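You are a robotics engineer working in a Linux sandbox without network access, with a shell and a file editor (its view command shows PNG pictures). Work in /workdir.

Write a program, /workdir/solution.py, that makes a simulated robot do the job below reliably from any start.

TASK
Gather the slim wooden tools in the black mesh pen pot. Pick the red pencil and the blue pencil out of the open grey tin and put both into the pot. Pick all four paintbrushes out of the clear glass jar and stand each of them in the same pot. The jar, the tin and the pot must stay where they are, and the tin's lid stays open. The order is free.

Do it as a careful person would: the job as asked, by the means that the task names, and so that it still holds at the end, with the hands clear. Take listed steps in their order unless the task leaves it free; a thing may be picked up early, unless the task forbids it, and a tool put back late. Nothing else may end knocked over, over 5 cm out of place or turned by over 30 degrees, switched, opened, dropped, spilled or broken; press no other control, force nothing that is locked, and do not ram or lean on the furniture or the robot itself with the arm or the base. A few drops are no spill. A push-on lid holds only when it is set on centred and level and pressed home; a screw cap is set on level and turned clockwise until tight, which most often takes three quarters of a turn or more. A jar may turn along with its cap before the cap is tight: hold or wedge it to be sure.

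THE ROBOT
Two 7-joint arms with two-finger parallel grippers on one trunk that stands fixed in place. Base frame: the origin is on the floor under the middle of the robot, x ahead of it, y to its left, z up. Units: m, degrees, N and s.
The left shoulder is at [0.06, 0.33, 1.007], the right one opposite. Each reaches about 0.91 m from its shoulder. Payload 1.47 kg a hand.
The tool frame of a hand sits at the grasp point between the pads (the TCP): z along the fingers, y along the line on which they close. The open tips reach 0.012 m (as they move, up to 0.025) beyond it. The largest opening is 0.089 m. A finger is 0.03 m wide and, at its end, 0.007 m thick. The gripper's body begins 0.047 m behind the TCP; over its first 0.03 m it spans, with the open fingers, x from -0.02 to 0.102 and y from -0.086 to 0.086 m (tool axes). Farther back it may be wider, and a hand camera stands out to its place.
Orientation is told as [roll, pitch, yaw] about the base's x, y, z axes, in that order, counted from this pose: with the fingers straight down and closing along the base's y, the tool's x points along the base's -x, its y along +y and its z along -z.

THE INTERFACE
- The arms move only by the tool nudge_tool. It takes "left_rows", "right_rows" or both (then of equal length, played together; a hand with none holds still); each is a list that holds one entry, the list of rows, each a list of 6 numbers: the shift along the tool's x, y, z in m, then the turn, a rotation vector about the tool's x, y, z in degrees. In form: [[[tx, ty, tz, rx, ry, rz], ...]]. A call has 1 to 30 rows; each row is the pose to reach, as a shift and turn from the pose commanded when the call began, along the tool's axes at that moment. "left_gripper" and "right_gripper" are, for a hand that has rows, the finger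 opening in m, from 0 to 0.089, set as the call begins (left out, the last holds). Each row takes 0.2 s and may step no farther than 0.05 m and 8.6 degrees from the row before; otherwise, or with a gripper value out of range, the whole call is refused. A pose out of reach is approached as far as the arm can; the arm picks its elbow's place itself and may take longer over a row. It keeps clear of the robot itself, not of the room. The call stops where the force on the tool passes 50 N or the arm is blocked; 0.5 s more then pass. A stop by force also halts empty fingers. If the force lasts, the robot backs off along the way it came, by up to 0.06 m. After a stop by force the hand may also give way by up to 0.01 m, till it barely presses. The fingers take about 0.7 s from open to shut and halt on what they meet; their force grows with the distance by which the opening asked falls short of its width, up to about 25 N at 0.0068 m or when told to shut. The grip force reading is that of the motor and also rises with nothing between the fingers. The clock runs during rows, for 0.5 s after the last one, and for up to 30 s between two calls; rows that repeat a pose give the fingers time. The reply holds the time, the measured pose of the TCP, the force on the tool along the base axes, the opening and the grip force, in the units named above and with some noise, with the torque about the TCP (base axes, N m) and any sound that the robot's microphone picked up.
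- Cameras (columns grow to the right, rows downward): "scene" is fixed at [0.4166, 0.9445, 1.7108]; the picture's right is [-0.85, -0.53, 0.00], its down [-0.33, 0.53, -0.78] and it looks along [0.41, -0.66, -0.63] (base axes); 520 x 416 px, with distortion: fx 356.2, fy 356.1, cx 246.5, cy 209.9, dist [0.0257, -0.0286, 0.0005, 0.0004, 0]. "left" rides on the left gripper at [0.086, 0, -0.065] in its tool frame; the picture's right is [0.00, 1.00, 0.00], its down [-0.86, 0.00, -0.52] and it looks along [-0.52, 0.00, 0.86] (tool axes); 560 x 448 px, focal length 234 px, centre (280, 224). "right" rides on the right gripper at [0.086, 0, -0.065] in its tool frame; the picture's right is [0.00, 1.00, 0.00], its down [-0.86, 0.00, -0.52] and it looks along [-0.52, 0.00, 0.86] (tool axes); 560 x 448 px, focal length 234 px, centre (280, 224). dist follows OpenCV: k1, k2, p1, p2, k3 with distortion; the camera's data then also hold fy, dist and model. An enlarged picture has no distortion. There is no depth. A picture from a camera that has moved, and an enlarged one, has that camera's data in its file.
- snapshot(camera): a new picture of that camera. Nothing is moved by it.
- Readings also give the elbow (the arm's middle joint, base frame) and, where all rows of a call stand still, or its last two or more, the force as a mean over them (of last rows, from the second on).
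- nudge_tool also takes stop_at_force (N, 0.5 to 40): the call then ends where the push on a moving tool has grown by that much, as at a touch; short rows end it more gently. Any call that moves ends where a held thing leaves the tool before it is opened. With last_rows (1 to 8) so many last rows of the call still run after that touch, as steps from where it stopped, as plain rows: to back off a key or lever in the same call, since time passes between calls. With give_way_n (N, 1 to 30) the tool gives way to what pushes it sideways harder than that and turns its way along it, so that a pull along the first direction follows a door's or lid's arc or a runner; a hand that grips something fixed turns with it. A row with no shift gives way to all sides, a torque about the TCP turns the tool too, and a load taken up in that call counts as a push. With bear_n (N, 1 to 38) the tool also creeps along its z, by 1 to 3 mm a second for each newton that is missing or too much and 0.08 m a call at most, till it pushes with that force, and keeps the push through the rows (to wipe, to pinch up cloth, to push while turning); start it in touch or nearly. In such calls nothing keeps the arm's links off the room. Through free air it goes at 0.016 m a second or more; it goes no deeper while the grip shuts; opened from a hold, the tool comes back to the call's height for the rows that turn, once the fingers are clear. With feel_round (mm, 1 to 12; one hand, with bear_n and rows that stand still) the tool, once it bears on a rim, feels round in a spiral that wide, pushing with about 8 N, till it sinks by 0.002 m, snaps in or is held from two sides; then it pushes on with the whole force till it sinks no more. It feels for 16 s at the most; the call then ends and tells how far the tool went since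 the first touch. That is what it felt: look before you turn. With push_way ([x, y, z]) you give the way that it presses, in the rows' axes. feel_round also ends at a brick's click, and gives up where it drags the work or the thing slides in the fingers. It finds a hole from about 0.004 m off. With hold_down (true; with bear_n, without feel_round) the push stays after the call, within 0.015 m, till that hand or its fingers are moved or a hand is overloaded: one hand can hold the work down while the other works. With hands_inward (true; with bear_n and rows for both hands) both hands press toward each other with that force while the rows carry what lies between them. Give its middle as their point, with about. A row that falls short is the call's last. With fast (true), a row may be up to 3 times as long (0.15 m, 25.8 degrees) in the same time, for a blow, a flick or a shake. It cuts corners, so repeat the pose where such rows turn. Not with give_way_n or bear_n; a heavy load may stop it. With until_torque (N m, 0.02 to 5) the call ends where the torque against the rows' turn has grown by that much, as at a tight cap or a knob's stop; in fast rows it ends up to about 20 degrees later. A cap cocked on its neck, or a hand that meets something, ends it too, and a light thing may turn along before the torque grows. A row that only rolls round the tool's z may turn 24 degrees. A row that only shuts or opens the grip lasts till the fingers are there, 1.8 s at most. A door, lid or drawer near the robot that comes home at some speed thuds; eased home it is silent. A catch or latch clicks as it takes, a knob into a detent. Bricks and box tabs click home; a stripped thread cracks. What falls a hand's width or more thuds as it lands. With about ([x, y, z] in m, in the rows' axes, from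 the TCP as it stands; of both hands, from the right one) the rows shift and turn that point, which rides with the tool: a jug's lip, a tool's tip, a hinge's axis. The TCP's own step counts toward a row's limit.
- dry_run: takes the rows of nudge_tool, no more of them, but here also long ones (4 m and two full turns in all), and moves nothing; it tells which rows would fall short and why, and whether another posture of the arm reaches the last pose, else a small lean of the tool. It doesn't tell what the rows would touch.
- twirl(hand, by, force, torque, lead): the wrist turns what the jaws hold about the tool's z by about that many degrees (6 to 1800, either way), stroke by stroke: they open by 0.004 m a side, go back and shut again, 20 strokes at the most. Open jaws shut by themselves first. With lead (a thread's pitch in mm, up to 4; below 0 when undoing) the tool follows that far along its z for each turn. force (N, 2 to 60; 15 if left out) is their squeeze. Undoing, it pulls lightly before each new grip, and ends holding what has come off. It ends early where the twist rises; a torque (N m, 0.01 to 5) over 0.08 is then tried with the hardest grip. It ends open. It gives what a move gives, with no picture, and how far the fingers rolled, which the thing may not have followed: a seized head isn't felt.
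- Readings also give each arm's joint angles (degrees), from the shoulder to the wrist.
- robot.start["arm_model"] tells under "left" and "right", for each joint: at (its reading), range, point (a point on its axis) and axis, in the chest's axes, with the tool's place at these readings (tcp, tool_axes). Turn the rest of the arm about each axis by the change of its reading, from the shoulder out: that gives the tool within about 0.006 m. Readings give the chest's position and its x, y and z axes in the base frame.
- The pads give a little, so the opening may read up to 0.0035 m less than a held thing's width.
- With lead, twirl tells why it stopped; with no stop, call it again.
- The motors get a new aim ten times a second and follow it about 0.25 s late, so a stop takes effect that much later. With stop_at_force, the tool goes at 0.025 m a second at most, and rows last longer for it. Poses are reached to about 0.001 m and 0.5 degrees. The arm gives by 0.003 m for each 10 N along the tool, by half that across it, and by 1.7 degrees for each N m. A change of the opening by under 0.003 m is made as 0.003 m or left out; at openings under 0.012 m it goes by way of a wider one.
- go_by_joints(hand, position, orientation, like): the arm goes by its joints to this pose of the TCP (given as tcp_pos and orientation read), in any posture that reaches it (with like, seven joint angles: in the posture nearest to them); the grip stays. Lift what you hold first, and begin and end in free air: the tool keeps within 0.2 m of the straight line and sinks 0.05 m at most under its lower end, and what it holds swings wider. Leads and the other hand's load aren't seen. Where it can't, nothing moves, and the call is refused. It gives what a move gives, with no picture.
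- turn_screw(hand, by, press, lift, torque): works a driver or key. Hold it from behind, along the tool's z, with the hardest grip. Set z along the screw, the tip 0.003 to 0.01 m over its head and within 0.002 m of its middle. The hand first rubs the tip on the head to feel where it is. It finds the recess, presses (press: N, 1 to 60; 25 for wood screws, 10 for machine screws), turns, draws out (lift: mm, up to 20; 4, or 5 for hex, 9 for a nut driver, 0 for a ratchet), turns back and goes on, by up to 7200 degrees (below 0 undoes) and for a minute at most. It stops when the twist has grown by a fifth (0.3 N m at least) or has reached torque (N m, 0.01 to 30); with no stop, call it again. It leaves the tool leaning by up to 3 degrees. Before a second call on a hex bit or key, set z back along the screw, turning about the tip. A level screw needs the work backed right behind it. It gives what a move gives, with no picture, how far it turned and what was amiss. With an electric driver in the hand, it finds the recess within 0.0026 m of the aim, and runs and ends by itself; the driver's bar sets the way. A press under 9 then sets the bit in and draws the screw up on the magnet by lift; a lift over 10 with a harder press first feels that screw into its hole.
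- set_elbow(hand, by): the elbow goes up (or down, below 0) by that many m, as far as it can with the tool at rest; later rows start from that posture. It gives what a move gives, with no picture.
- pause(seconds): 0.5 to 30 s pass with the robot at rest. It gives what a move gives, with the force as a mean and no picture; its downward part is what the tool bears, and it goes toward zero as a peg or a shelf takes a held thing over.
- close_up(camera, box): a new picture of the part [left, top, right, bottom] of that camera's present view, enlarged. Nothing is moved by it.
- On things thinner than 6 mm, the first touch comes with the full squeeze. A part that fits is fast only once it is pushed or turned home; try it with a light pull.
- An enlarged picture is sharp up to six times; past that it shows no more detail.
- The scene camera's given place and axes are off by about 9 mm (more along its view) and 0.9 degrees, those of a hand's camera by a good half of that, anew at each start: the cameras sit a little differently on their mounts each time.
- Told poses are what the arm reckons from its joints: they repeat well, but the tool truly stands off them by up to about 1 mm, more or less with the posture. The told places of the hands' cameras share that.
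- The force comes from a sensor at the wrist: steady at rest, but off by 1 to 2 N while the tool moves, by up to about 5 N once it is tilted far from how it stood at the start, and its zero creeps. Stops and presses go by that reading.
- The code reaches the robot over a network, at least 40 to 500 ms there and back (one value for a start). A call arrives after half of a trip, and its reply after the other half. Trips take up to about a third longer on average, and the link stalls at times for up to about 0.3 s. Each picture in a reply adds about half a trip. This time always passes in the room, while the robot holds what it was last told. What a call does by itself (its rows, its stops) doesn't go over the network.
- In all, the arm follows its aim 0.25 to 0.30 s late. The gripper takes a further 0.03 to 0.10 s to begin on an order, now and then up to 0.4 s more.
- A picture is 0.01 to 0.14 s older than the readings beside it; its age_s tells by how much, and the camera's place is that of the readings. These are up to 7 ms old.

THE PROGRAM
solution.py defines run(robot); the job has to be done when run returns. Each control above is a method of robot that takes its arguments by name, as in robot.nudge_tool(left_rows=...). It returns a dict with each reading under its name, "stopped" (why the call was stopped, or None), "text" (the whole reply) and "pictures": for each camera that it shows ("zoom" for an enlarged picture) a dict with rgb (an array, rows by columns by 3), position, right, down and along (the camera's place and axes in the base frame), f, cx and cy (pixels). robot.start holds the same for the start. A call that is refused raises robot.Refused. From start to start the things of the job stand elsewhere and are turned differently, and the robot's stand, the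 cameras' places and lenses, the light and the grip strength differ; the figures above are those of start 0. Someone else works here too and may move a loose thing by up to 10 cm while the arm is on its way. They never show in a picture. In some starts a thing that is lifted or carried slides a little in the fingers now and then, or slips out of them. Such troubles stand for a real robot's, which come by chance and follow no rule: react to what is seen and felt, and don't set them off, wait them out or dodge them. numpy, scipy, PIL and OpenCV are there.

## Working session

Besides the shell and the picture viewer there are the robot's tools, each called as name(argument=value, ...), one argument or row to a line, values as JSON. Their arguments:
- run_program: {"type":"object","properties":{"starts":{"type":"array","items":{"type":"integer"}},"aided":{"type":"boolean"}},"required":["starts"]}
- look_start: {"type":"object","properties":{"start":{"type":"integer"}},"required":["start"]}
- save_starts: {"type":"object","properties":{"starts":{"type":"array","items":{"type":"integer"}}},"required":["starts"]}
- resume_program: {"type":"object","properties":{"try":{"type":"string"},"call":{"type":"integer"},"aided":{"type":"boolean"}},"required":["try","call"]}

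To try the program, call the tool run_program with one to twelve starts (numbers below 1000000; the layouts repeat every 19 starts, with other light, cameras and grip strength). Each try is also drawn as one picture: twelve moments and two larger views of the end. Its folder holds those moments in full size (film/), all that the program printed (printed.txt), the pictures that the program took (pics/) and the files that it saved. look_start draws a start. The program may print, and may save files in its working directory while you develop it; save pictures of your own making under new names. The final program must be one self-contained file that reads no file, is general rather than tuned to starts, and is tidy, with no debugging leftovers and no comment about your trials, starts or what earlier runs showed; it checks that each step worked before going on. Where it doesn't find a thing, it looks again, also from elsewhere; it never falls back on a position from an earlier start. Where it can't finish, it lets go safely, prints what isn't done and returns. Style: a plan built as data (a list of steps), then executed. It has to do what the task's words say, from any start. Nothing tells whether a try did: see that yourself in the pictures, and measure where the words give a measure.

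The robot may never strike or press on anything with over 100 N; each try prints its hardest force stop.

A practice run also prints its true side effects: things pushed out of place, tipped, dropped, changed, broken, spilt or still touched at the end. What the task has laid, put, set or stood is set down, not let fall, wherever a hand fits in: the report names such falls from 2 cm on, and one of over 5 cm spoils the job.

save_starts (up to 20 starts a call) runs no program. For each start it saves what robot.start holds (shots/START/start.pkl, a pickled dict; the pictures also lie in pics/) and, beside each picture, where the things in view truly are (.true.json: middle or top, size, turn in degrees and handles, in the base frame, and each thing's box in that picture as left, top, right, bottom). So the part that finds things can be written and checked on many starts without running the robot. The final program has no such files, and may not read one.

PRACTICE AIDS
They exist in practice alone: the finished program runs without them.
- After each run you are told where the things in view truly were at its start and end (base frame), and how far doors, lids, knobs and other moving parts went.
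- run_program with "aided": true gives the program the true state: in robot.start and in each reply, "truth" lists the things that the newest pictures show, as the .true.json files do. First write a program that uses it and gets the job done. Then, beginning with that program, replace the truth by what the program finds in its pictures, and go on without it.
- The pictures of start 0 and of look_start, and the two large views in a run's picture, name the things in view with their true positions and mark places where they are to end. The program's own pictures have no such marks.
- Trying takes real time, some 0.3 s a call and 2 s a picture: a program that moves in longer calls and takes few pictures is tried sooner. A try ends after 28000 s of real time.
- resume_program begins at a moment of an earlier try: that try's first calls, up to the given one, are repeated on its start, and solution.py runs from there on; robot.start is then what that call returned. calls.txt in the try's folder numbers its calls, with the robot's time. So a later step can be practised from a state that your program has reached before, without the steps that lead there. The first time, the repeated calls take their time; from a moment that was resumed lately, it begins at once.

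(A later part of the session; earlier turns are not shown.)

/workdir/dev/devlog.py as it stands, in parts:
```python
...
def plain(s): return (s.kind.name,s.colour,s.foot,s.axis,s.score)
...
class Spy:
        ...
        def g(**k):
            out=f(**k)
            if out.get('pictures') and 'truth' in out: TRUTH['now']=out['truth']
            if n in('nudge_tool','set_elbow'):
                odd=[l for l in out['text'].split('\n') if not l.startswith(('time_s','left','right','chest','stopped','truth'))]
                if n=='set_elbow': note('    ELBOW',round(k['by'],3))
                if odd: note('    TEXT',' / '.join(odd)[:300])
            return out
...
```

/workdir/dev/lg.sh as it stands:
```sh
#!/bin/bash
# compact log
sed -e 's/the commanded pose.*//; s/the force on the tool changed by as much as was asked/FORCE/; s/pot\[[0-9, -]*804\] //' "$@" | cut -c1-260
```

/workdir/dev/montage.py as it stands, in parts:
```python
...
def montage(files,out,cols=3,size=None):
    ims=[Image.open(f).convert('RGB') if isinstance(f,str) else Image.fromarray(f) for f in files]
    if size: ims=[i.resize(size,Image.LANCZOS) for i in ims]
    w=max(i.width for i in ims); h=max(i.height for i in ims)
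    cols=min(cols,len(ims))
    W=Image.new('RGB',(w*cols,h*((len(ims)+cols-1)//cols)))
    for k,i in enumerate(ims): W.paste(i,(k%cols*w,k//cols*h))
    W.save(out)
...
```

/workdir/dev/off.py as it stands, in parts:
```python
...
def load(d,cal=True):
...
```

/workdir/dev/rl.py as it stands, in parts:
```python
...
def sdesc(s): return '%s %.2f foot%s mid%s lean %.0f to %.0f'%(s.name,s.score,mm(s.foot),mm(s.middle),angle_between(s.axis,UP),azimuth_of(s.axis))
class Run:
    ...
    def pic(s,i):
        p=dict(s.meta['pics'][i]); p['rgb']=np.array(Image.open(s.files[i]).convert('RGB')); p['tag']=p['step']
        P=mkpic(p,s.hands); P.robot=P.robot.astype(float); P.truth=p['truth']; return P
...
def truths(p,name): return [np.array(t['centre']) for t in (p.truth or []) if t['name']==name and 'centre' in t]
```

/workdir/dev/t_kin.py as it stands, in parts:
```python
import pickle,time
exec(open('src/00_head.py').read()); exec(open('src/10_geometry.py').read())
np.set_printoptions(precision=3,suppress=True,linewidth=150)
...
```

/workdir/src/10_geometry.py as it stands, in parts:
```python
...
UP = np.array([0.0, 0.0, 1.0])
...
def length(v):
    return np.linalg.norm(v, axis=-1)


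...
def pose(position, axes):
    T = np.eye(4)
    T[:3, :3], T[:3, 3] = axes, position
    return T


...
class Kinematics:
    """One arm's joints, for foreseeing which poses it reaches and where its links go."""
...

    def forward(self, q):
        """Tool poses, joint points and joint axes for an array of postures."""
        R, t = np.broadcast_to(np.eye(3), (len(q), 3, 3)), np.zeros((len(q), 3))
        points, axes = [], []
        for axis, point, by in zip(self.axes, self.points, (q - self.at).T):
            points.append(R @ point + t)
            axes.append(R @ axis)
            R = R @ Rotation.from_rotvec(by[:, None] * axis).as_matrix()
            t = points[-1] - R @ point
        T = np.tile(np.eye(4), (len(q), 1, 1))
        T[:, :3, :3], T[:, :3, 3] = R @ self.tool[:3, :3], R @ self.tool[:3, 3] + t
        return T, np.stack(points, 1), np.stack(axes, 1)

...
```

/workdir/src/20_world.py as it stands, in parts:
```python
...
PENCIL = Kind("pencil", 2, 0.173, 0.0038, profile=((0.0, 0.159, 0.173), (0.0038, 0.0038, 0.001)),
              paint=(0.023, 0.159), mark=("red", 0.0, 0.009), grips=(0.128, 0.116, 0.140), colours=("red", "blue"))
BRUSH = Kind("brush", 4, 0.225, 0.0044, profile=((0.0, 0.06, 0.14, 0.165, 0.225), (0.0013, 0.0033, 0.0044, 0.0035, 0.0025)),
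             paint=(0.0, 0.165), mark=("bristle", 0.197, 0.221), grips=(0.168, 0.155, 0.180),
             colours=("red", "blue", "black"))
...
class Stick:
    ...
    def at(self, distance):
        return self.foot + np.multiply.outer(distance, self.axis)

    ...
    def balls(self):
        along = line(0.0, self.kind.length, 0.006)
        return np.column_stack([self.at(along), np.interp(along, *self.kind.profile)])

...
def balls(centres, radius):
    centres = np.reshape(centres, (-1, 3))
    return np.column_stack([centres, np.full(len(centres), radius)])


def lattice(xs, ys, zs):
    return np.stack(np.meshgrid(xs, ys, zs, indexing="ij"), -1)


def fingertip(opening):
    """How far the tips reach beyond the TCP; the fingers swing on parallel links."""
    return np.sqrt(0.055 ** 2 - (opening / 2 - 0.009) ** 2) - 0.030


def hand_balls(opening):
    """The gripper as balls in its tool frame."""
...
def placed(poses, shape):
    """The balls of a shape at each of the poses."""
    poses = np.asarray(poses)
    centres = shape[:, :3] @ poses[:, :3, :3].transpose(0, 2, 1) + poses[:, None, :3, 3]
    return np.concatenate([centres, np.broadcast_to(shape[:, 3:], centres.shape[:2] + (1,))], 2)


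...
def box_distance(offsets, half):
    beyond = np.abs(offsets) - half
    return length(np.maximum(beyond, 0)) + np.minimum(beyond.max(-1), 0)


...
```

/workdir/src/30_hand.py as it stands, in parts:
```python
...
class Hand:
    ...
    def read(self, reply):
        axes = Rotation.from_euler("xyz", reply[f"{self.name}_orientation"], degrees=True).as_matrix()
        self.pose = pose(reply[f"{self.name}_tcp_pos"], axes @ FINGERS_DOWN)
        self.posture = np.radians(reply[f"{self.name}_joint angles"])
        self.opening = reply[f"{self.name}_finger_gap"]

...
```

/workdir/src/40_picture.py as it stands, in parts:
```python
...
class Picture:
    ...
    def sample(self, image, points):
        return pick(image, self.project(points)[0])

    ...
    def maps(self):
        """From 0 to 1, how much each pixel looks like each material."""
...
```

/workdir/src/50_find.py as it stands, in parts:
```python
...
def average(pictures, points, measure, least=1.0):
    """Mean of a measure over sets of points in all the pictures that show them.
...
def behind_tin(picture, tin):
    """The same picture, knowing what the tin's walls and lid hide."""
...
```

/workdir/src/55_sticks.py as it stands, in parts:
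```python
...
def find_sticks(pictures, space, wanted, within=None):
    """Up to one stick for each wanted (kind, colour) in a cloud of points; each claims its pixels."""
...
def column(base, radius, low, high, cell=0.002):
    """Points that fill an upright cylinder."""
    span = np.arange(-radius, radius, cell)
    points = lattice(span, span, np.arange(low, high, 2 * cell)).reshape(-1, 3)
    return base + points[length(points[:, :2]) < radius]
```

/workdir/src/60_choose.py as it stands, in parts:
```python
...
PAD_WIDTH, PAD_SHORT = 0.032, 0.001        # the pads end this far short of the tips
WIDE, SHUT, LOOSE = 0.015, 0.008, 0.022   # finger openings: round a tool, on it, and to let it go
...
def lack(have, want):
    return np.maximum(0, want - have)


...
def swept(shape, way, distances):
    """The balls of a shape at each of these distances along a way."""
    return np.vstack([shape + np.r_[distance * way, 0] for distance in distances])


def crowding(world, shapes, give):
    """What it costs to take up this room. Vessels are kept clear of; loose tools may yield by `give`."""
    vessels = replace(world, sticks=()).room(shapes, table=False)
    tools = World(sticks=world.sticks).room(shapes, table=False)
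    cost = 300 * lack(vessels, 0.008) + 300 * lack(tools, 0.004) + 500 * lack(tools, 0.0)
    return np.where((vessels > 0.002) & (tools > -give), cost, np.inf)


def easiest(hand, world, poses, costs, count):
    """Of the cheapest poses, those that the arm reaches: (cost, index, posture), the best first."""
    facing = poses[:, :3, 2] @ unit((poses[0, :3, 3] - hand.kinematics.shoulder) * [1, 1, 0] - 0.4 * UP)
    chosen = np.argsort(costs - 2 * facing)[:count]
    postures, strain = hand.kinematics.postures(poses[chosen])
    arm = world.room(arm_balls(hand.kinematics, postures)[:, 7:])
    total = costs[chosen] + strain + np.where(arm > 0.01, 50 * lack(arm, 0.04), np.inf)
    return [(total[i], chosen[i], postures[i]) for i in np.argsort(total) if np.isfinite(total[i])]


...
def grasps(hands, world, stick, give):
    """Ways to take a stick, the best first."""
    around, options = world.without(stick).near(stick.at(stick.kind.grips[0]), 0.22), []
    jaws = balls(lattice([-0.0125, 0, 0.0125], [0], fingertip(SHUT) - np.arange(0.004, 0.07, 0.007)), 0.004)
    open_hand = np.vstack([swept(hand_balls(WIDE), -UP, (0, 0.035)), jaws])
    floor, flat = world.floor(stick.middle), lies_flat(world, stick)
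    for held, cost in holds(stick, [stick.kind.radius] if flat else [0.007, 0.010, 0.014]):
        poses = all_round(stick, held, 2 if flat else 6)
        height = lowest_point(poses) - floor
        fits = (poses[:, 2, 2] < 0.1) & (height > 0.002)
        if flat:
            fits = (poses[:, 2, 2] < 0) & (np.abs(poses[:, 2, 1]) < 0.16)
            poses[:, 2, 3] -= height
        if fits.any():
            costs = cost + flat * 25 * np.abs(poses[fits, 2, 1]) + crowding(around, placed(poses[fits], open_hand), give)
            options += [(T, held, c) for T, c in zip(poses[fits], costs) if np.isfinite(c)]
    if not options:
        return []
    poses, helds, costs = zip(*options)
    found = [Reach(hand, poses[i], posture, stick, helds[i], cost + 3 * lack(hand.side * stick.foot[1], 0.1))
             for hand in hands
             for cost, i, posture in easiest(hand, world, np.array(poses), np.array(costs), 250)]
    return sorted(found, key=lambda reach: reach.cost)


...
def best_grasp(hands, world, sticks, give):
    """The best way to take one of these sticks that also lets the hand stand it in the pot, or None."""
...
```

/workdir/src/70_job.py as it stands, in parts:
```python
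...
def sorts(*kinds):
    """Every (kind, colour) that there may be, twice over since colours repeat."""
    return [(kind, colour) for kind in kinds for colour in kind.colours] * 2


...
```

View /workdir/runs/010_start0/film.png

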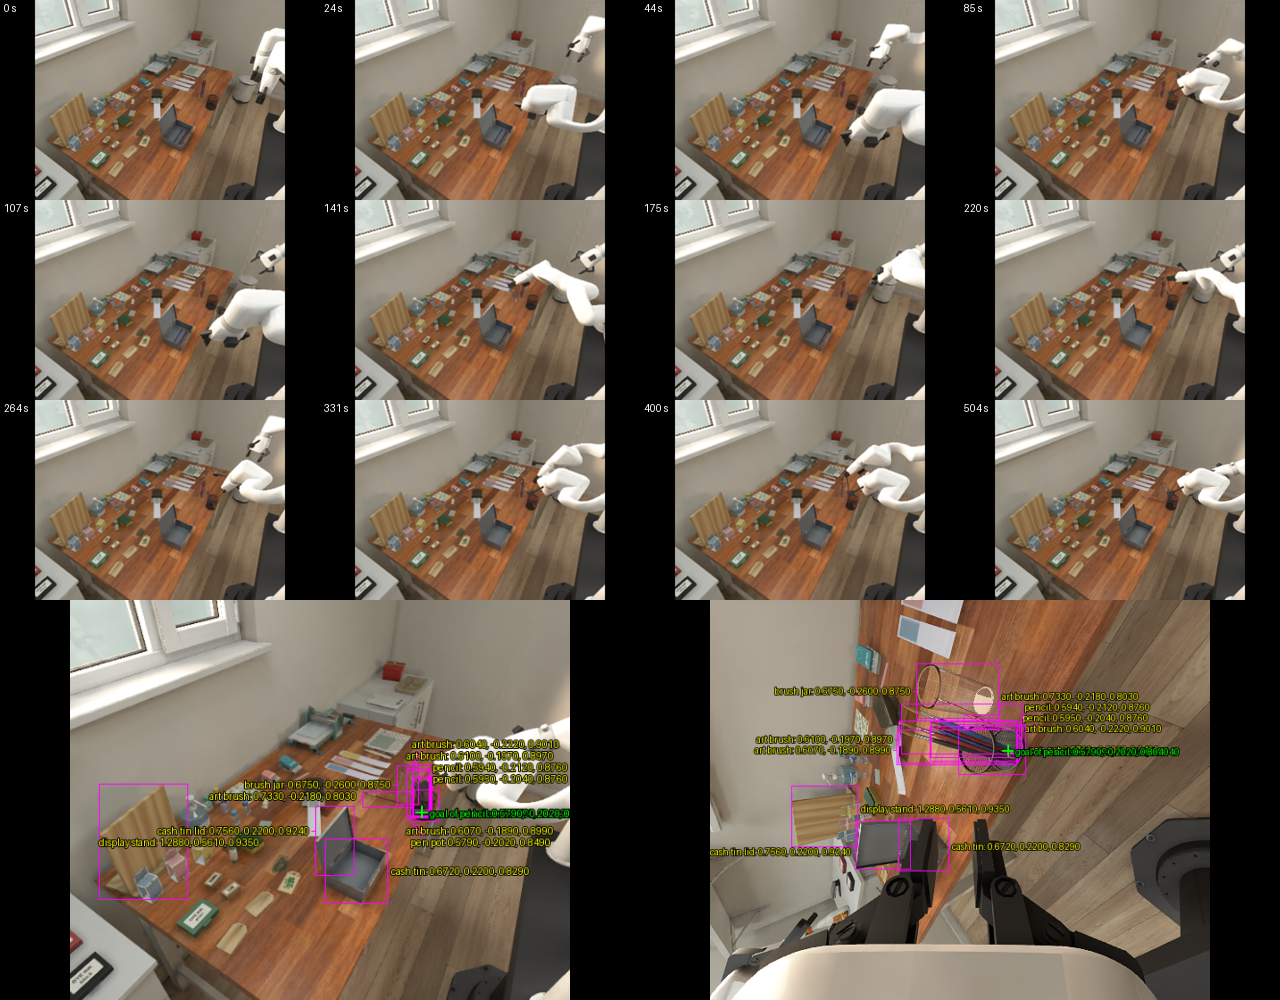

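```bash
cd /workdir && cat dev/montage.py | head -30; cat dev/off.py | head -60; grep -n -A14 'grasp right c=3.6' runs/010_start0/log.txt | dev/lg.sh | cut -c1-200; tail -12 runs/010_start0/log.txt | dev/lg.sh
```

```text
import sys
from PIL import Image
def montage(files,out,cols=3,size=None):
    ims=[Image.open(f).convert('RGB') if isinstance(f,str) else Image.fromarray(f) for f in files]
    if size: ims=[i.resize(size,Image.LANCZOS) for i in ims]
    w=max(i.width for i in ims); h=max(i.height for i in ims)
    cols=min(cols,len(ims))
    W=Image.new('RGB',(w*cols,h*((len(ims)+cols-1)//cols)))
    for k,i in enumerate(ims): W.paste(i,(k%cols*w,k//cols*h))
    W.save(out)
if __name__=='__main__':
    montage(sys.argv[3:],sys.argv[1],int(sys.argv[2]))
import glob,pickle,time,sys,json,os,types
sys.path.insert(0,'/workdir/dev')
for f in sorted(glob.glob('/workdir/src/*.py')): exec(compile(open(f).read(),f,'exec'))
from montage import montage
np.set_printoptions(precision=4,suppress=True,linewidth=170)
LAST={}
def log(what,*a): LAST[what]=a
def note(*a): pass
class FH:
    def __init__(s,n): s.name=n; s.mount_error=np.eye(4)
def mkpic(p,hands):
    P=Picture.__new__(Picture); P.rgb=p['rgb']; P.hand=hands[p['hand']]; P.told=p['told']; P.f=p['f']; P.centre=p['centre']; P.robot=p['robot']; P.tag=p['tag']; P.taken=np.zeros(P.rgb.shape[:2],np.uint8); P.range=p.get('range',0.4 if p['tag']=='survey' else 0.35); P.tool=p['tool']; P.opening=p['opening']; return P
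def load(d,cal=True):
    data=pickle.load(open(d+'/data.pkl','rb'))
    hands={n:FH(n) for n in('left','right')}
    pics=[mkpic(p,hands) for p in data['pics']]
    tr={}
    for t in data['truth']+data['truth2']:
        c=t.get('centre',t.get('top'))
        tr.setdefault(t['name'],set()).add(tuple(c[:2]) if t['name']=='pen pot' else tuple(c))
    tr={k:np.array(sorted(v)) for k,v in tr.items()}
    table=None
    if cal:
        f=d+'/cal.pkl'
        if not os.path.exists(f):
            table=calibrate(list(hands.values()),[p for p in pics if p.tag=='survey'])
            pickle.dump((table,{n:h.mount_error for n,h in hands.items()}),open(f,'wb'))
        table,m=pickle.load(open(f,'rb'))
        for n in m: hands[n].mount_error=m[n]
        for n,h in hands.items(): h.cast=colour_cast([p for p in pics if p.tag=='survey' and p.hand is h],table)
    return hands,pics,tr,table
DIRS=['runs/004_start0']+sorted(glob.glob('runs/005_start*'),key=lambda s:int(s.split('start')[1]))

def draw(p,sticks=(),pts=None,im=None):
    im=p.rgb.copy() if im is None else im
    for s in sticks:
        col={'red':(255,0,255),'blue':(0,255,255),'black':(255,255,0)}[s.colour]
        uv=p.project(s.at(np.array([0,s.kind.paint[0],s.kind.paint[1],s.kind.length])))[0]
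        uv=np.clip(uv,-2000,2000)
        cv2.line(im,tuple((uv[0]*16).astype(int)),tuple((uv[3]*16).astype(int)),col,1,cv2.LINE_AA,4)
        for q in uv: cv2.circle(im,tuple((q*16).astype(int)),40,col,1,cv2.LINE_AA,4)
    if pts is not None:
        for q in p.project(pts)[0].reshape(-1,2):
            if 0<=q[0]<im.shape[1]-1 and 0<=q[1]<im.shape[0]-1: im[int(q[1]+.5),int(q[0]+.5)]=(0,255,0)
    return im
def mapim(p):
    m=p.maps; im=np.dstack([m['red']+m['bristle'],m['black']+m['bristle'],m['blue']]); return (np.clip(im+0.15*m['grey'][...,None],0,1)*255).astype(np.uint8)
224:  grasp right c=3.6 at [694, -270, 1005] head 57 down 38 q=[-11, 18, 5, 102, 61, 52, -95] | grip 180.0 slant 36.0 way 1 depth 5.7 | blue brush 0.80 foot[688, -256, 813] mid[697, -257, 925] lean 5 
225-    play r t=455.4 [639, -356, 1086] miss 0.5 0.2 gap 0.0216 F [0.0, 0.7, 0.8] [95, -22, -102, 105, 33, 54, -80]  
226-    ELBOW 0.016
227-    play r t=456.7 [639, -356, 1085] miss 0.5 0.1 gap 0.0216 F [0.0, 0.8, 1.0] [110, -12, -124, 104, 46, 60, -88]  
228-  vessel jar_score [677, -261, 799] 0.76 pic 85
229-    play r t=459.0 [674, -303, 1036] miss 0.5 0.2 gap 0.0148 F [0.1, 0.9, 1.2] [119, -21, -122, 105, 40, 46, -85]  
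230-  vessel jar_score [675, -261, 799] 0.42 pic 86
231-    play r t=462.4 [694, -271, 1004] miss 0.4 0.2 gap 0.0148 F [-0.1, 0.8, 1.1] [128, -27, -125, 104, 38, 39, -84]  
232-    play r t=464.2 [694, -271, 1004] miss 0.3 0.1 gap 0.0071 F [-0.1, 0.9, 1.5] [128, -27, -125, 104, 38, 39, -84]  
233-    play r t=468.4 [714, -272, 1243] miss 0.4 0.1 gap 0.0071 F [-0.1, 0.5, 1.1] [138, -27, -129, 64, 22, 68, -55]  
234-  placing right c=2.5 at [617, -216, 989] head -23 down 56 q=[18, 3, -1, 120, -37, 36, 55] | grip 180.0 slant 36.0 way 1 depth 5.7 | blue brush 0.80 foot[561, -221, 806] mid[602, -221, 910] lean 2
235-    play r t=473.7 [668, -210, 1190] miss 1.4 0.4 gap 0.0071 F [-0.2, -0.1, 0.8] [144, -15, -116, 82, -41, 68, 42]  
236-    play r t=475.1 [674, -215, 1133] miss 0.4 0.4 gap 0.0071 F [-0.3, -0.2, 0.9] [146, -16, -119, 89, -43, 64, 48]  
237-  load grip 181.8 slant 36.3 way 1 depth 7.0 | blue brush 0.99 foot[617, -221, 949] mid[658, -220, 1054] lean 21 to 2 | pot [578, -203, 799] 0.44 pic 88
238-      truth brush[610, -197, 897]105 brush[607, -189, 899]78 brush[657, -219, 1056]71 brush[680, -223, 1037]101 pencil[595, -204, 876]55 pencil[594, -212, 876]57 jar[675, -260, 875]0 pot[579, -202
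  seen in pot red pencil 0.85 foot[543, -209, 807] mid[592, -213, 878] lean 35 to -4
  seen in pot blue pencil 0.92 foot[544, -202, 808] mid[594, -206, 879] lean 35 to -5
  seen in pot red brush 0.96 foot[545, -197, 805] mid[608, -199, 898] lean 34 to -2
  seen in pot black brush 0.82 foot[547, -198, 803] mid[608, -191, 897] lean 33 to 6
  seen in pot red pencil 0.42 foot[742, -124, 891] mid[671, -162, 859] lean 111 to -152
      truth brush[610, -197, 897]105 brush[607, -189, 899]78 brush[604, -222, 901]63 brush[733, -218, 803]162 pencil[595, -204, 876]55 pencil[594, -212, 876]57 pot[579, -202, 849]0 jar[675, -260, 875]0 tin[672, 220, 829]0
== stand paintbrush 4 in the pot (real 615 s, pic 95)
  TROUBLE the right hand finds no places to look from
  TROUBLE the right hand finds no places to look from
  TROUBLE the right hand finds no places to look from
  TROUBLE the right hand finds no places to look from
end real 641 s
```

```bash
cd /workdir && cat > dev/show.py <<'EOF'
import sys
exec(open('/workdir/dev/rl.py').read())
r=Run(sys.argv[1]); idx=[int(a) for a in sys.argv[2:]]
montage([r.pic(i).rgb for i in idx],'dev/m.png',3 if len(idx)>4 else 2)
EOF
python3 dev/show.py runs/010_start0 84 85 86 87 88 89
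```

```text
(no output)
```

View /workdir/dev/m.png

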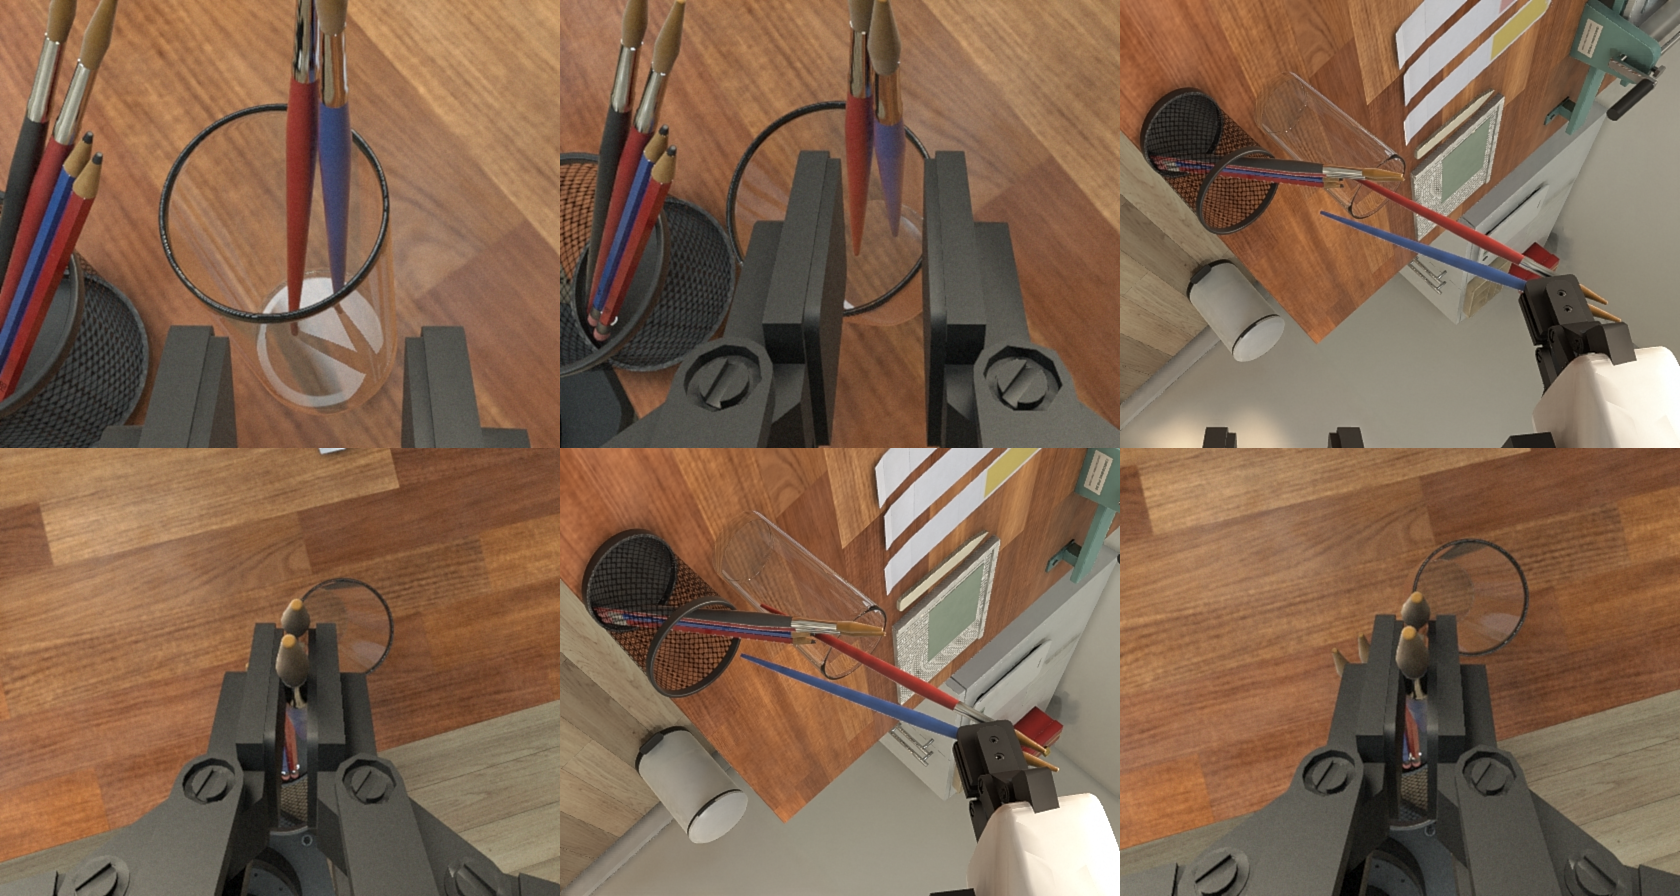

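```bash
cd /workdir && grep -E '^    (play|ELBOW|TEXT)' runs/010_start0/log.txt | tail -12 | dev/lg.sh; grep -E '^    play l' runs/010_start0/log.txt | tail -2; cat dev/t_g.py; grep -E 'ELBOW' -B1 -A1 runs/010_start[01]/log.txt | cut -d- -f3- | sed 's/miss.*F \[[^]]*\]//' | head -60
```

```text
    play r t=464.2 [694, -271, 1004] miss 0.3 0.1 gap 0.0071 F [-0.1, 0.9, 1.5] [128, -27, -125, 104, 38, 39, -84]  
    play r t=468.4 [714, -272, 1243] miss 0.4 0.1 gap 0.0071 F [-0.1, 0.5, 1.1] [138, -27, -129, 64, 22, 68, -55]  
    play r t=473.7 [668, -210, 1190] miss 1.4 0.4 gap 0.0071 F [-0.2, -0.1, 0.8] [144, -15, -116, 82, -41, 68, 42]  
    play r t=475.1 [674, -215, 1133] miss 0.4 0.4 gap 0.0071 F [-0.3, -0.2, 0.9] [146, -16, -119, 89, -43, 64, 48]  
    play r t=478.1 [659, -215, 1096] miss 0.7 0.2 gap 0.0071 F [0.3, 0.2, 1.0] [141, -13, -117, 98, -41, 57, 50]  
    play r t=484.0 [617, -217, 991] miss 0.7 0.2 gap 0.0071 F [0.2, 0.4, 0.7] [136, -6, -117, 119, -43, 39, 59]  
    play r t=486.7 [617, -217, 990] miss 0.4 0.2 gap 0.0219 F [0.3, 0.4, 0.8] [136, -6, -118, 119, -44, 39, 59]  
    play r t=490.9 [571, -198, 1066] miss 0.5 0.1 gap 0.0219 F [-0.1, 0.3, 0.7] [142, 15, -125, 120, -13, 44, 39]  
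    play r t=494.9 [497, -318, 1134] miss 0.7 0.3 gap 0.0219 F [-0.1, 0.7, 0.8] [127, 26, -150, 118, 46, 78, 34]  
    play r t=500.1 [402, -228, 1103] miss 0.7 0.2 gap 0.0219 F [0.0, 0.3, 1.0] [142, 82, -142, 154, 61, 59, 42]  
    ELBOW 0.104
    play r t=501.6 [403, -228, 1103] miss 0.3 0.2 gap 0.0219 F [0.0, 0.2, 1.0] [175, 63, -157, 159, 22, 35, 71]  
    play l t=263.6 [498, -7, 1140] miss 0.5 0.2 gap 0.0219 F [0.1, -0.2, 0.2] [48, -10, -16, 113, 24, 45, 16]  
    play l t=266.1 [509, 34, 1152] miss 0.4 0.3 gap 0.0219 F [-0.2, -0.2, 0.3] [41, -14, -15, 117, 37, 45, 64]  
exec(open('/workdir/dev/off.py').read())
mm=lambda v:np.round(1000*np.asarray(v)).astype(int).tolist()
def layout(k):
    out={}
    for f in glob.glob(f'/workdir/shots/{k}/pics/*.true.json'):
        d=json.load(open(f)); d=d if isinstance(d,list) else d.get('things',d)
        for t in d: out.setdefault(t['name'],set()).add(tuple(t.get('centre',t.get('top'))[:2]))
    pot=min(out['pen pot']) if 'pen pot' in out else (0.607,0.13)
    if 'cash tin' in out: tin=np.array(min(out['cash tin']))
    elif 'pencil' in out: tin=np.array(max(out['pencil']))
    elif 'brush jar' in out: tin=np.array(min(out['brush jar']))-[.003,-.48]
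    else: tin=np.array(min(out['art brush']))-[.006,-.02]-[.003,-.48]
    tin=np.r_[np.round((tin-[.022,.02])/.05)*.05+[.022,.02],.8]; jar=tin+[.003,-.48,0]
    st=[Stick(PENCIL,'blue',tin+[0,.0865,.006],np.array([0,-1.,0])),Stick(PENCIL,'red',tin+[-.034,.0865,.006],np.array([0,-1.,0]))]
    for c,a,b in [('red',(4,-12,13),(8,-24,178)),('black',(13,-5,14),(20,-17,179)),('blue',(13,5,14),(25,3,178)),('red',(-7,9,13),(24,15,175))]:
        st.append(Stick(BRUSH,c,jar+np.array(a)/1000,unit(np.subtract(b,a))))
    return World(.8,np.r_[pot,.8],jar,pose(tin,np.eye(3)),tuple(st))
def mkhands(k):
    r=types.SimpleNamespace(start=pickle.load(open(f'/workdir/shots/{k}/start.pkl','rb')))
    L,R=Hand(r,'left'),Hand(r,'right'); L.other,R.other=R,L
    return L,R
def desc(g):
    z=g.pose[:3,2]
    return '%s c=%.1f head %.0f down %.0f q=%s'%(g.hand.name[0],g.cost,azimuth_of(z),-np.degrees(np.arcsin(z[2])),np.degrees(g.posture).round().astype(int).tolist())
def hdesc(h):
    grip=-h.foot[0]/h.axis[0]; return 'grip %.0f slant %.0f way %d depth %.0f'%(1000*grip,-np.degrees(np.arcsin(h.axis[2])),np.sign(h.axis[0]),1000*(fingertip(SHUT)-h.at(grip)[2]))
if __name__=='__main__':
  for k in map(int,sys.argv[1:]):
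    w=layout(k); hands=mkhands(k); print('layout',k,'pot',w.pot,'tin',w.tin[:2,3])
    for n in range(6):
        t0=time.time()
        todo=[s for s in w.sticks if not w.in_pot(s)]
        todo=[s for s in todo if s.kind is todo[0].kind][:1 if n<2 else 9]
        g=best_grasp(hands,w,todo,0.003)
        if g is None: print('  none'); break
        t1=time.time(); w2=w.without(g.stick)
        p=next(placings(g.hand,w2,g.held,slots(w2,g.stick)))
        print('  %-11s %.0fs'%(g.stick.name,t1-t0),hdesc(g.held),desc(g),'room %.1f out %.0f'%(1000*w2.room(placed([g.pose],hand_balls(WIDE)),False)[0],1000*length(way_out(w,g.stick))),'\n        ->',desc(p),'lean %.0f to %.0f'%(angle_between(p.stick.axis,UP),azimuth_of(p.stick.axis)),'room %.1f %.1f'%(1000*w2.room(placed([p.pose],hand_balls(LOOSE)))[0],1000*World(sticks=w2.sticks).room(p.stick.balls()[None],False)[0]))
        s=p.stick; mouth=s.at((POT_HEIGHT-.007)/s.axis[2]); d=unit((s.axis*[1,1,0]))
        s=replace(s,foot=s.foot-.003*UP,axis=unit(mouth+.008*d-s.foot+.003*UP))
        w=replace(w2,sticks=w2.sticks+(s,))

runs/010_start0/log.txt:    ELBOW 0.044
274, 1123]  [40, -32, -20, 118, -11, 92, -158]  

227, 1103]  [-9, -64, 26, 158, 28, 37, 67]  
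runs/010_start0/log.txt:    ELBOW 0.02
227, 1102]  [2, -60, 17, 159, 10, 33, 80]  

225, 968]  [106, 53, -61, 90, -31, 33, 90]  
runs/010_start0/log.txt:    ELBOW 0.049
225, 968]  [87, 40, -32, 87, -61, 46, 104]  

450, 1170]  [50, -38, -50, 103, -16, 94, -57]  
runs/010_start0/log.txt:    ELBOW 0.042
450, 1170]  [16, -22, -32, 104, 3, 92, -75]  

183, 1127]  [64, 29, -68, 81, 29, 61, -6]  
runs/010_start0/log.txt:    ELBOW 0.022
184, 1128]  [49, 19, -43, 81, 12, 57, 3]  

318, 1134]  [42, -32, -41, 122, 5, 60, 66]  
runs/010_start0/log.txt:    ELBOW 0.022
318, 1134]  [20, -25, -26, 121, 19, 63, 55]  

384, 1066]  [24, 25, -60, 95, 75, 92, -106]  
runs/010_start0/log.txt:    ELBOW 0.016
384, 1066]  [12, 20, -44, 95, 68, 86, -104]  

183, 1122]  [82, 28, -79, 91, 13, 54, 20]  
runs/010_start0/log.txt:    ELBOW 0.026
183, 1122]  [69, 16, -57, 91, -8, 53, 32]  

318, 1134]  [65, -48, -53, 121, -19, 63, 85]  
runs/010_start0/log.txt:    ELBOW 0.072
319, 1134]  [17, -24, -23, 121, 21, 64, 53]  

356, 1086]  [95, -22, -102, 105, 33, 54, -80]  
runs/010_start0/log.txt:    ELBOW 0.016
356, 1085]  [110, -12, -124, 104, 46, 60, -88]  

228, 1103]  [142, 82, -142, 154, 61, 59, 42]  
runs/010_start0/log.txt:    ELBOW 0.104
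228, 1103]  [175, 63, -157, 159, 22, 35, 71]  

0.1, 0.4] [56, 28, -67, 62, 27, 104, 89]  
runs/010_start1/log.txt:    ELBOW 0.017
47, 63, 16, 102, 95]  

0.2] [-2, -61, 30, 155, 33, 36, 63]  
runs/010_start1/log.txt:    ELBOW 0.025
56, 19, 157, 12, 31, 78]  

0.1, 0.3] [72, -38, -52, 119, -7, 60, 76]  
runs/010_start1/log.txt:    ELBOW 0.044
0.4, -0.3] [35, -22, -28, 118, 20, 63, 55]  

338, 1063]  [63, -33, -71, 128, 30, 43, -83]  
runs/010_start1/log.txt:    ELBOW 0.042
338, 1062]  [37, -13, -54, 125, 54, 57, -99]  
```

```bash
cd /workdir && python3 -c "
import pickle,numpy as np
s=pickle.load(open('shots/0/start.pkl','rb'))
for h in ('left','right'): print(s['arm_model'][h]['range'])
exec(open('dev/off.py').read())
k=Kinematics(s,'right')
T,P,A=k.forward(np.radians([[175,63,-157,159,22,35,71],[-5,-63,23,159,22,35,71]])); print(T[:,:3,3],P[:,3])
"; grep -h TEXT runs/010*/log.txt | sort | uniq -c | sort -rn | head; grep -h '^    play' runs/010_start0/log.txt | wc -l
```

```text
[[-175.0, 175.0], [-116.0, 118.0], [-175.0, 175.0], [-3.0, 181.0], [-175.0, 175.0], [-95.0, 178.0], [-175.0, 175.0]]
[[-175.0, 175.0], [-116.0, 118.0], [-175.0, 175.0], [-3.0, 181.0], [-175.0, 175.0], [-95.0, 178.0], [-175.0, 175.0]]
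[[ 0.4033 -0.2279  1.0999]
 [ 0.4033 -0.228   1.1   ]] [[-0.1767 -0.2887  1.183 ]
 [-0.1767 -0.2887  1.183 ]]
134
```

```bash
cd /workdir && python3 - <<'EOF'
import re
def sub(f,a,b,n=1):
    s=open(f).read(); assert s.count(a)>=1,(f,a); open(f,'w').write(s.replace(a,b) if n==0 else s.replace(a,b,n))
sub('src/10_geometry.py','''    def forward(self, q):''','''    def plain(self, q):
        """The shoulder holds the upper arm in any place by two sets of angles; this is the plainer one."""
        half_turn = np.pi * np.sign(q[0] - q[2])
        twin = np.r_[q[0] - half_turn, -q[1], q[2] + half_turn, q[3:]]
        return min(q, twin, key=lambda angles: length(angles - self.EASY))

    def forward(self, q):''')
sub('src/30_hand.py','''np.radians(reply[f"{self.name}_joint angles"])''','''self.kinematics.plain(np.radians(reply[f"{self.name}_joint angles"]))''')
sub('src/60_choose.py','''def easiest(''','''def pinching(world, poses, give):
    """What it costs that other sticks come near the space between the open pads, where they would be gripped too."""
    if not world.sticks:
        return np.zeros(len(poses))
    others = placed(np.linalg.inv(poses), np.vstack([stick.balls() for stick in world.sticks]))[..., :3]
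    gap = box_distance(others - UP * (fingertip(SHUT) - 0.035), [PAD_WIDTH / 2, WIDE / 2, 0.035]).min(1)
    return np.where(gap > 0.004 - give / 2, 1500 * lack(gap, 0.007), np.inf)


def easiest(''')
sub('src/60_choose.py','''    jaws = balls(lattice([-0.0125, 0, 0.0125], [0], fingertip(SHUT) - np.arange(0.004, 0.07, 0.007)), 0.004)
    open_hand = np.vstack([swept(hand_balls(WIDE), -UP, (0, 0.035)), jaws])
''','''    open_hand = swept(hand_balls(WIDE), -UP, (0, 0.035))
''')
sub('src/60_choose.py','''            costs = cost + flat * 25 * np.abs(poses[fits, 2, 1]) + crowding(around, placed(poses[fits], open_hand), give)
            options += [(T, held, c) for T, c in zip(poses[fits], costs) if np.isfinite(c)]''','''            poses = poses[fits]
            costs = (cost + flat * 25 * np.abs(poses[:, 2, 1]) + pinching(around, poses, give)
                     + crowding(around, placed(poses, open_hand), give))
            options += [(T, held, c) for T, c in zip(poses, costs) if np.isfinite(c)]''')
sub('dev/t_g.py',"""'room %.1f out %.0f'%(""","""'pinch %.1f'%pinching(w2,g.pose[None],0.002)[0],'room %.1f out %.0f'%(""")
sub('dev/t_g.py',"best_grasp(hands,w,todo,0.003)","best_grasp(hands,w,todo,0.002)")
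EOF
(python3 dev/t_g.py 0 > /tmp/a.txt &  python3 dev/t_g.py 1 > /tmp/b.txt; wait); cat /tmp/a.txt /tmp/b.txt
```

```text
layout 0 pot [ 0.579 -0.202  0.8  ] tin [0.672 0.22 ]
  blue pencil 4s grip 128 slant 0 way 1 depth 4 l c=2.7 head 0 down 90 q=[10, 40, 5, 84, -4, 56, -74] pinch 0.0 room 7.8 out 80 
        -> l c=2.9 head 0 down 29 q=[66, 44, -19, 80, -67, 38, 105] lean 29 to 0 room 6.4 66.7
  red pencil  4s grip 128 slant 0 way 1 depth 4 l c=6.7 head 180 down 84 q=[10, 38, 5, 86, -2, 62, -75] pinch 0.0 room 3.3 out 80 
        -> l c=3.7 head 1 down 25 q=[66, 44, -17, 81, -75, 42, 105] lean 26 to -16 room 5.4 2.3
  red brush   8s grip 168 slant 12 way -1 depth 4 r c=4.8 head 43 down 10 q=[-11, 14, -2, 123, 109, 59, 46] pinch 0.0 room 6.7 out 250 
        -> r c=2.5 head -33 down 35 q=[23, 5, 1, 125, -76, 44, -77] lean 25 to -10 room 5.2 4.9
  black brush 8s grip 168 slant 36 way 1 depth 6 r c=1.7 head 80 down 32 q=[-22, 34, 11, 81, 53, 78, -108] pinch 0.0 room 8.8 out 220 
        -> r c=1.9 head -9 down 60 q=[19, 4, -1, 120, -26, 31, 36] lean 25 to 10 room 12.2 2.3
  blue brush  7s grip 180 slant 12 way -1 depth 4 r c=4.2 head 85 down 12 q=[-25, 45, 12, 74, 67, 90, 65] pinch 0.0 room 7.8 out 240 
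        -> r c=4.1 head -41 down 40 q=[22, 5, 1, 122, -65, 49, -73] lean 28 to -41 room 5.3 -1.3
  red brush   6s grip 168 slant 36 way 1 depth 6 r c=1.1 head 40 down 46 q=[-2, 12, 5, 111, 54, 31, -73] pinch 0.0 room 9.2 out 170 
        -> r c=3.8 head -43 down 51 q=[27, 10, -3, 111, -46, 52, 76] lean 20 to 5 room 4.0 0.2
layout 1 pot [0.556 0.093 0.8  ] tin [0.622 0.27 ]
  blue pencil 5s grip 128 slant 0 way 1 depth 4 l c=2.7 head 0 down 90 q=[7, 28, 4, 103, -3, 49, -78] pinch 0.0 room 7.8 out 80 
        -> l c=3.3 head 26 down 29 q=[38, 12, 2, 124, -84, 53, 128] lean 29 to 26 room 6.3 101.0
  red pencil  2s grip 128 slant 0 way -1 depth 4 l c=7.9 head 180 down 84 q=[16, 27, -7, 104, 5, 56, 97] pinch 0.0 room 3.3 out 80 
        -> l c=3.0 head 27 down 25 q=[41, 14, 2, 123, -87, 58, -45] lean 25 to 35 room 3.4 7.7
  red brush   7s grip 168 slant 12 way -1 depth 4 r c=5.0 head 43 down 10 q=[-2, 5, -5, 134, 116, 57, 41] pinch 0.0 room 6.7 out 250 
        -> r c=2.6 head -7 down 34 q=[55, 29, -3, 93, -70, 48, -90] lean 26 to 29 room 13.4 4.6
  black brush 8s grip 168 slant 36 way 1 depth 6 r c=1.8 head 86 down 32 q=[-17, 26, 7, 93, 56, 79, -114] pinch 0.0 room 7.3 out 220 
        -> r c=1.7 head 18 down 60 q=[41, 22, -1, 98, -19, 34, 40] lean 24 to 8 room 12.1 2.9
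  blue brush  6s grip 180 slant 12 way -1 depth 4 r c=4.0 head 91 down 11 q=[-20, 37, 8, 86, 69, 93, 60] pinch 0.0 room 6.8 out 240 
        -> r c=4.3 head -5 down 26 q=[56, 25, -2, 99, -81, 51, -77] lean 17 to 32 room 26.4 3.6
  red brush   6s grip 168 slant 36 way 1 depth 6 r c=1.2 head -23 down 45 q=[22, 6, -3, 118, -58, 34, 79] pinch 0.0 room 13.1 out 170 
        -> r c=3.6 head 4 down 62 q=[43, 22, -3, 96, -23, 41, 65] lean 27 to -22 room 3.5 -1.2
```

```bash
cd /workdir && cat > dev/t_pot.py <<'EOF'
exec(open('/workdir/dev/rl.py').read())
def head(pictures,stick,a,b,mat='bristle'):
    pts=stick.at(np.linspace(a,b,10))[None]
    return average(pictures,pts,lambda p:p.sample(p.maps[mat],pts))[0]
def looks(r,what):
    for e in r.events:
        if e['what']==what:
            b=e['pic']; a=b-1
            hand=r.meta['pics'][b-2]['hand']
            a=b-4
            yield e,r.pics(a,b)
if __name__=='__main__':
  for d in sys.argv[1:]:
    r=Run(d)
    for e,pics in looks(r,'pot'):
        tr=[(n,c) for n in('pencil','art brush') for c in truths(pics[-2],n) if length((c-e['pot'])[:2])<0.06]
        if len(tr)<2: continue
        t0=time.time()
        pics=[behind_tin(p,e['tin']) for p in pics]
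        found=find_sticks(pics,column(e['pot'],0.085,0.03,0.19),sorts(PENCIL,BRUSH))
        print(d,e['pic'],'true',len(tr),'%.0fs'%(time.time()-t0))
        for s in found:
            n,c=min(tr,key=lambda t:length(np.cross(t[1]-s.foot,s.axis)))
            print('   ',sdesc(s),'|',n[-6:],'off %.1f along %.1f'%(1000*length(np.cross(c-s.foot,s.axis)),1000*(s.middle-c)@s.axis),'head %.2f cone %.2f'%(head(pics,s,.199,.217),head(pics,s,.160,.168)))
EOF
(python3 dev/t_pot.py runs/010_start0 > /tmp/a.txt &  python3 dev/t_pot.py runs/010_start1 > /tmp/b.txt; wait); cat /tmp/a.txt /tmp/b.txt | cut -c1-150; python3 dev/show.py runs/010_start1 116 117 118 119
```

```text
runs/010_start0 48 true 2 7s
    blue pencil 0.93 foot[544, -201, 803] mid[594, -200, 874] lean 36 to 1 | pencil off 1.0 along -2.2 head 0.00 cone 0.43
    red pencil 0.90 foot[542, -208, 804] mid[593, -212, 874] lean 36 to -4 | pencil off 0.3 along -2.0 head 0.01 cone 0.44
    red brush 0.42 foot[658, -247, 845] mid[647, -234, 956] lean 9 to 131 | pencil off 67.6 along 71.5 head 0.27 cone 0.00
runs/010_start0 64 true 3 6s
    red brush 0.90 foot[545, -195, 805] mid[610, -196, 897] lean 35 to -1 |  brush off 0.4 along 0.1 head 0.99 cone 0.02
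    blue pencil 0.96 foot[545, -200, 806] mid[596, -204, 877] lean 36 to -4 | pencil off 0.6 along 1.1 head 0.00 cone 0.40
    red pencil 0.92 foot[545, -209, 806] mid[595, -212, 876] lean 36 to -4 | pencil off 1.1 along 1.1 head 0.00 cone 0.47
runs/010_start0 80 true 4 3s
    blue pencil 0.85 foot[545, -201, 806] mid[594, -205, 877] lean 35 to -4 | pencil off 1.3 along 0.3 head 0.00 cone 0.34
    red brush 0.98 foot[545, -197, 806] mid[609, -199, 898] lean 35 to -1 |  brush off 2.0 along 0.3 head 0.71 cone 0.02
    red pencil 0.93 foot[546, -208, 804] mid[595, -212, 875] lean 34 to -5 | pencil off 1.2 along -0.1 head 0.00 cone 0.40
    black brush 0.72 foot[547, -192, 805] mid[608, -190, 899] lean 33 to 2 |  brush off 1.8 along 0.6 head 0.94 cone 0.03
runs/010_start0 95 true 5 7s
    blue brush 0.89 foot[545, -215, 805] mid[605, -222, 900] lean 33 to -7 |  brush off 1.6 along 0.1 head 0.72 cone 0.14
    red pencil 0.83 foot[543, -209, 807] mid[592, -213, 878] lean 35 to -4 | pencil off 2.5 along 0.7 head 0.00 cone 0.21
    blue pencil 0.93 foot[544, -202, 808] mid[594, -206, 879] lean 35 to -4 | pencil off 2.8 along 1.5 head 0.00 cone 0.38
    red brush 0.92 foot[544, -197, 806] mid[608, -199, 898] lean 35 to -1 |  brush off 2.9 along 0.2 head 0.39 cone 0.03
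    black brush 0.75 foot[542, -199, 807] mid[607, -191, 899] lean 36 to 7 |  brush off 2.4 along -0.5 head 0.29 cone 0.04
    red pencil 0.43 foot[559, -205, 823] mid[636, -175, 849] lean 73 to 21 | pencil off 42.1 along 38.7 head 0.00 cone 0.01
runs/010_start1 48 true 2 7s
    red pencil 0.88 foot[522, 85, 803] mid[565, 106, 875] lean 33 to 25 | pencil off 1.7 along -2.4 head 0.00 cone 0.32
    blue pencil 0.93 foot[526, 80, 803] mid[571, 102, 873] lean 36 to 26 | pencil off 3.2 along -1.1 head 0.00 cone 0.26
    blue pencil 0.51 foot[521, 76, 808] mid[565, 99, 878] lean 35 to 28 | pencil off 5.3 along -1.0 head 0.00 cone 0.17
runs/010_start1 64 true 3 3s
    red pencil 0.89 foot[522, 87, 807] mid[566, 107, 878] lean 34 to 25 | pencil off 1.4 along 0.8 head 0.01 cone 0.30
    blue pencil 0.95 foot[525, 80, 807] mid[569, 101, 878] lean 34 to 25 | pencil off 2.9 along 1.1 head 0.01 cone 0.10
    red brush 0.92 foot[525, 72, 807] mid[585, 99, 898] lean 36 to 24 |  brush off 1.7 along 0.3 head 0.69 cone 0.00
    black brush 0.35 foot[604, 128, 947] mid[543, 91, 860] lean 141 to -148 | pencil off 11.2 along 31.0 head 0.00 cone 0.00
runs/010_start1 80 true 4 7s
    red pencil 0.83 foot[523, 86, 807] mid[566, 108, 878] lean 34 to 27 | pencil off 1.7 along 0.8 head 0.01 cone 0.31
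    blue pencil 0.95 foot[525, 80, 807] mid[568, 101, 879] lean 34 to 27 | pencil off 3.3 along 0.9 head 0.05 cone 0.06
    red pencil 0.91 foot[528, 74, 807] mid[572, 95, 879] lean 34 to 26 |  brush off 3.6 along -22.6 head 0.32 cone 0.00
    black brush 0.68 foot[536, 64, 804] mid[589, 92, 899] lean 32 to 29 |  brush off 2.0 along -0.4 head 0.93 cone 0.01
runs/010_start1 84 true 4 7s
    red pencil 0.91 foot[521, 85, 804] mid[564, 107, 876] lean 34 to 27 | pencil off 1.6 along -2.3 head 0.00 cone 0.27
    red pencil 0.91 foot[527, 72, 807] mid[571, 94, 879] lean 35 to 26 |  brush off 3.8 along -23.2 head 0.33 cone 0.00
    blue pencil 0.96 foot[525, 78, 802] mid[572, 102, 871] lean 38 to 27 | pencil off 4.9 along -3.2 head 0.05 cone 0.11
    black brush 0.60 foot[538, 63, 802] mid[589, 91, 898] lean 31 to 29 |  brush off 2.8 along -2.0 head 0.51 cone 0.00
runs/010_start1 104 true 5 3s
    blue brush 0.84 foot[520, 91, 805] mid[573, 120, 900] lean 32 to 29 |  brush off 0.2 along 0.0 head 0.95 cone 0.00
    red pencil 0.92 foot[521, 86, 806] mid[565, 107, 878] lean 34 to 26 | pencil off 2.6 along 0.0 head 0.06 cone 0.20
    blue pencil 0.93 foot[523, 80, 808] mid[567, 101, 880] lean 34 to 26 | pencil off 4.6 along 1.4 head 0.15 cone 0.15
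    red brush 0.86 foot[526, 73, 804] mid[583, 100, 897] lean 34 to 25 |  brush off 2.1 along -1.5 head 0.48 cone 0.00
    black brush 0.63 foot[536, 69, 803] mid[589, 92, 899] lean 31 to 24 |  brush off 1.0 along 0.5 head 0.62 cone 0.01
runs/010_start1 120 true 6 4s
    blue brush 0.86 foot[520, 90, 806] mid[573, 120, 901] lean 33 to 29 |  brush off 0.4 along 0.4 head 0.93 cone 0.00
    blue pencil 0.79 foot[523, 79, 808] mid[569, 101, 878] lean 36 to 27 | pencil off 2.7 along 0.1 head 0.23 cone 0.15
    red brush 0.91 foot[525, 75, 806] mid[584, 101, 899] lean 35 to 24 |  brush off 3.0 along 1.5 head 0.64 cone 0.00
    red pencil 1.00 foot[522, 83, 808] mid[566, 107, 879] lean 35 to 28 | pencil off 3.2 along 1.4 head 0.22 cone 0.14
    red brush 0.85 foot[530, 67, 806] mid[587, 85, 901] lean 32 to 17 |  brush off 2.8 along 0.3 head 0.93 cone 0.00
    black brush 0.64 foot[521, 67, 812] mid[583, 92, 903] lean 36 to 22 |  brush off 6.9 along 1.0 head 0.28 cone 0.00
```

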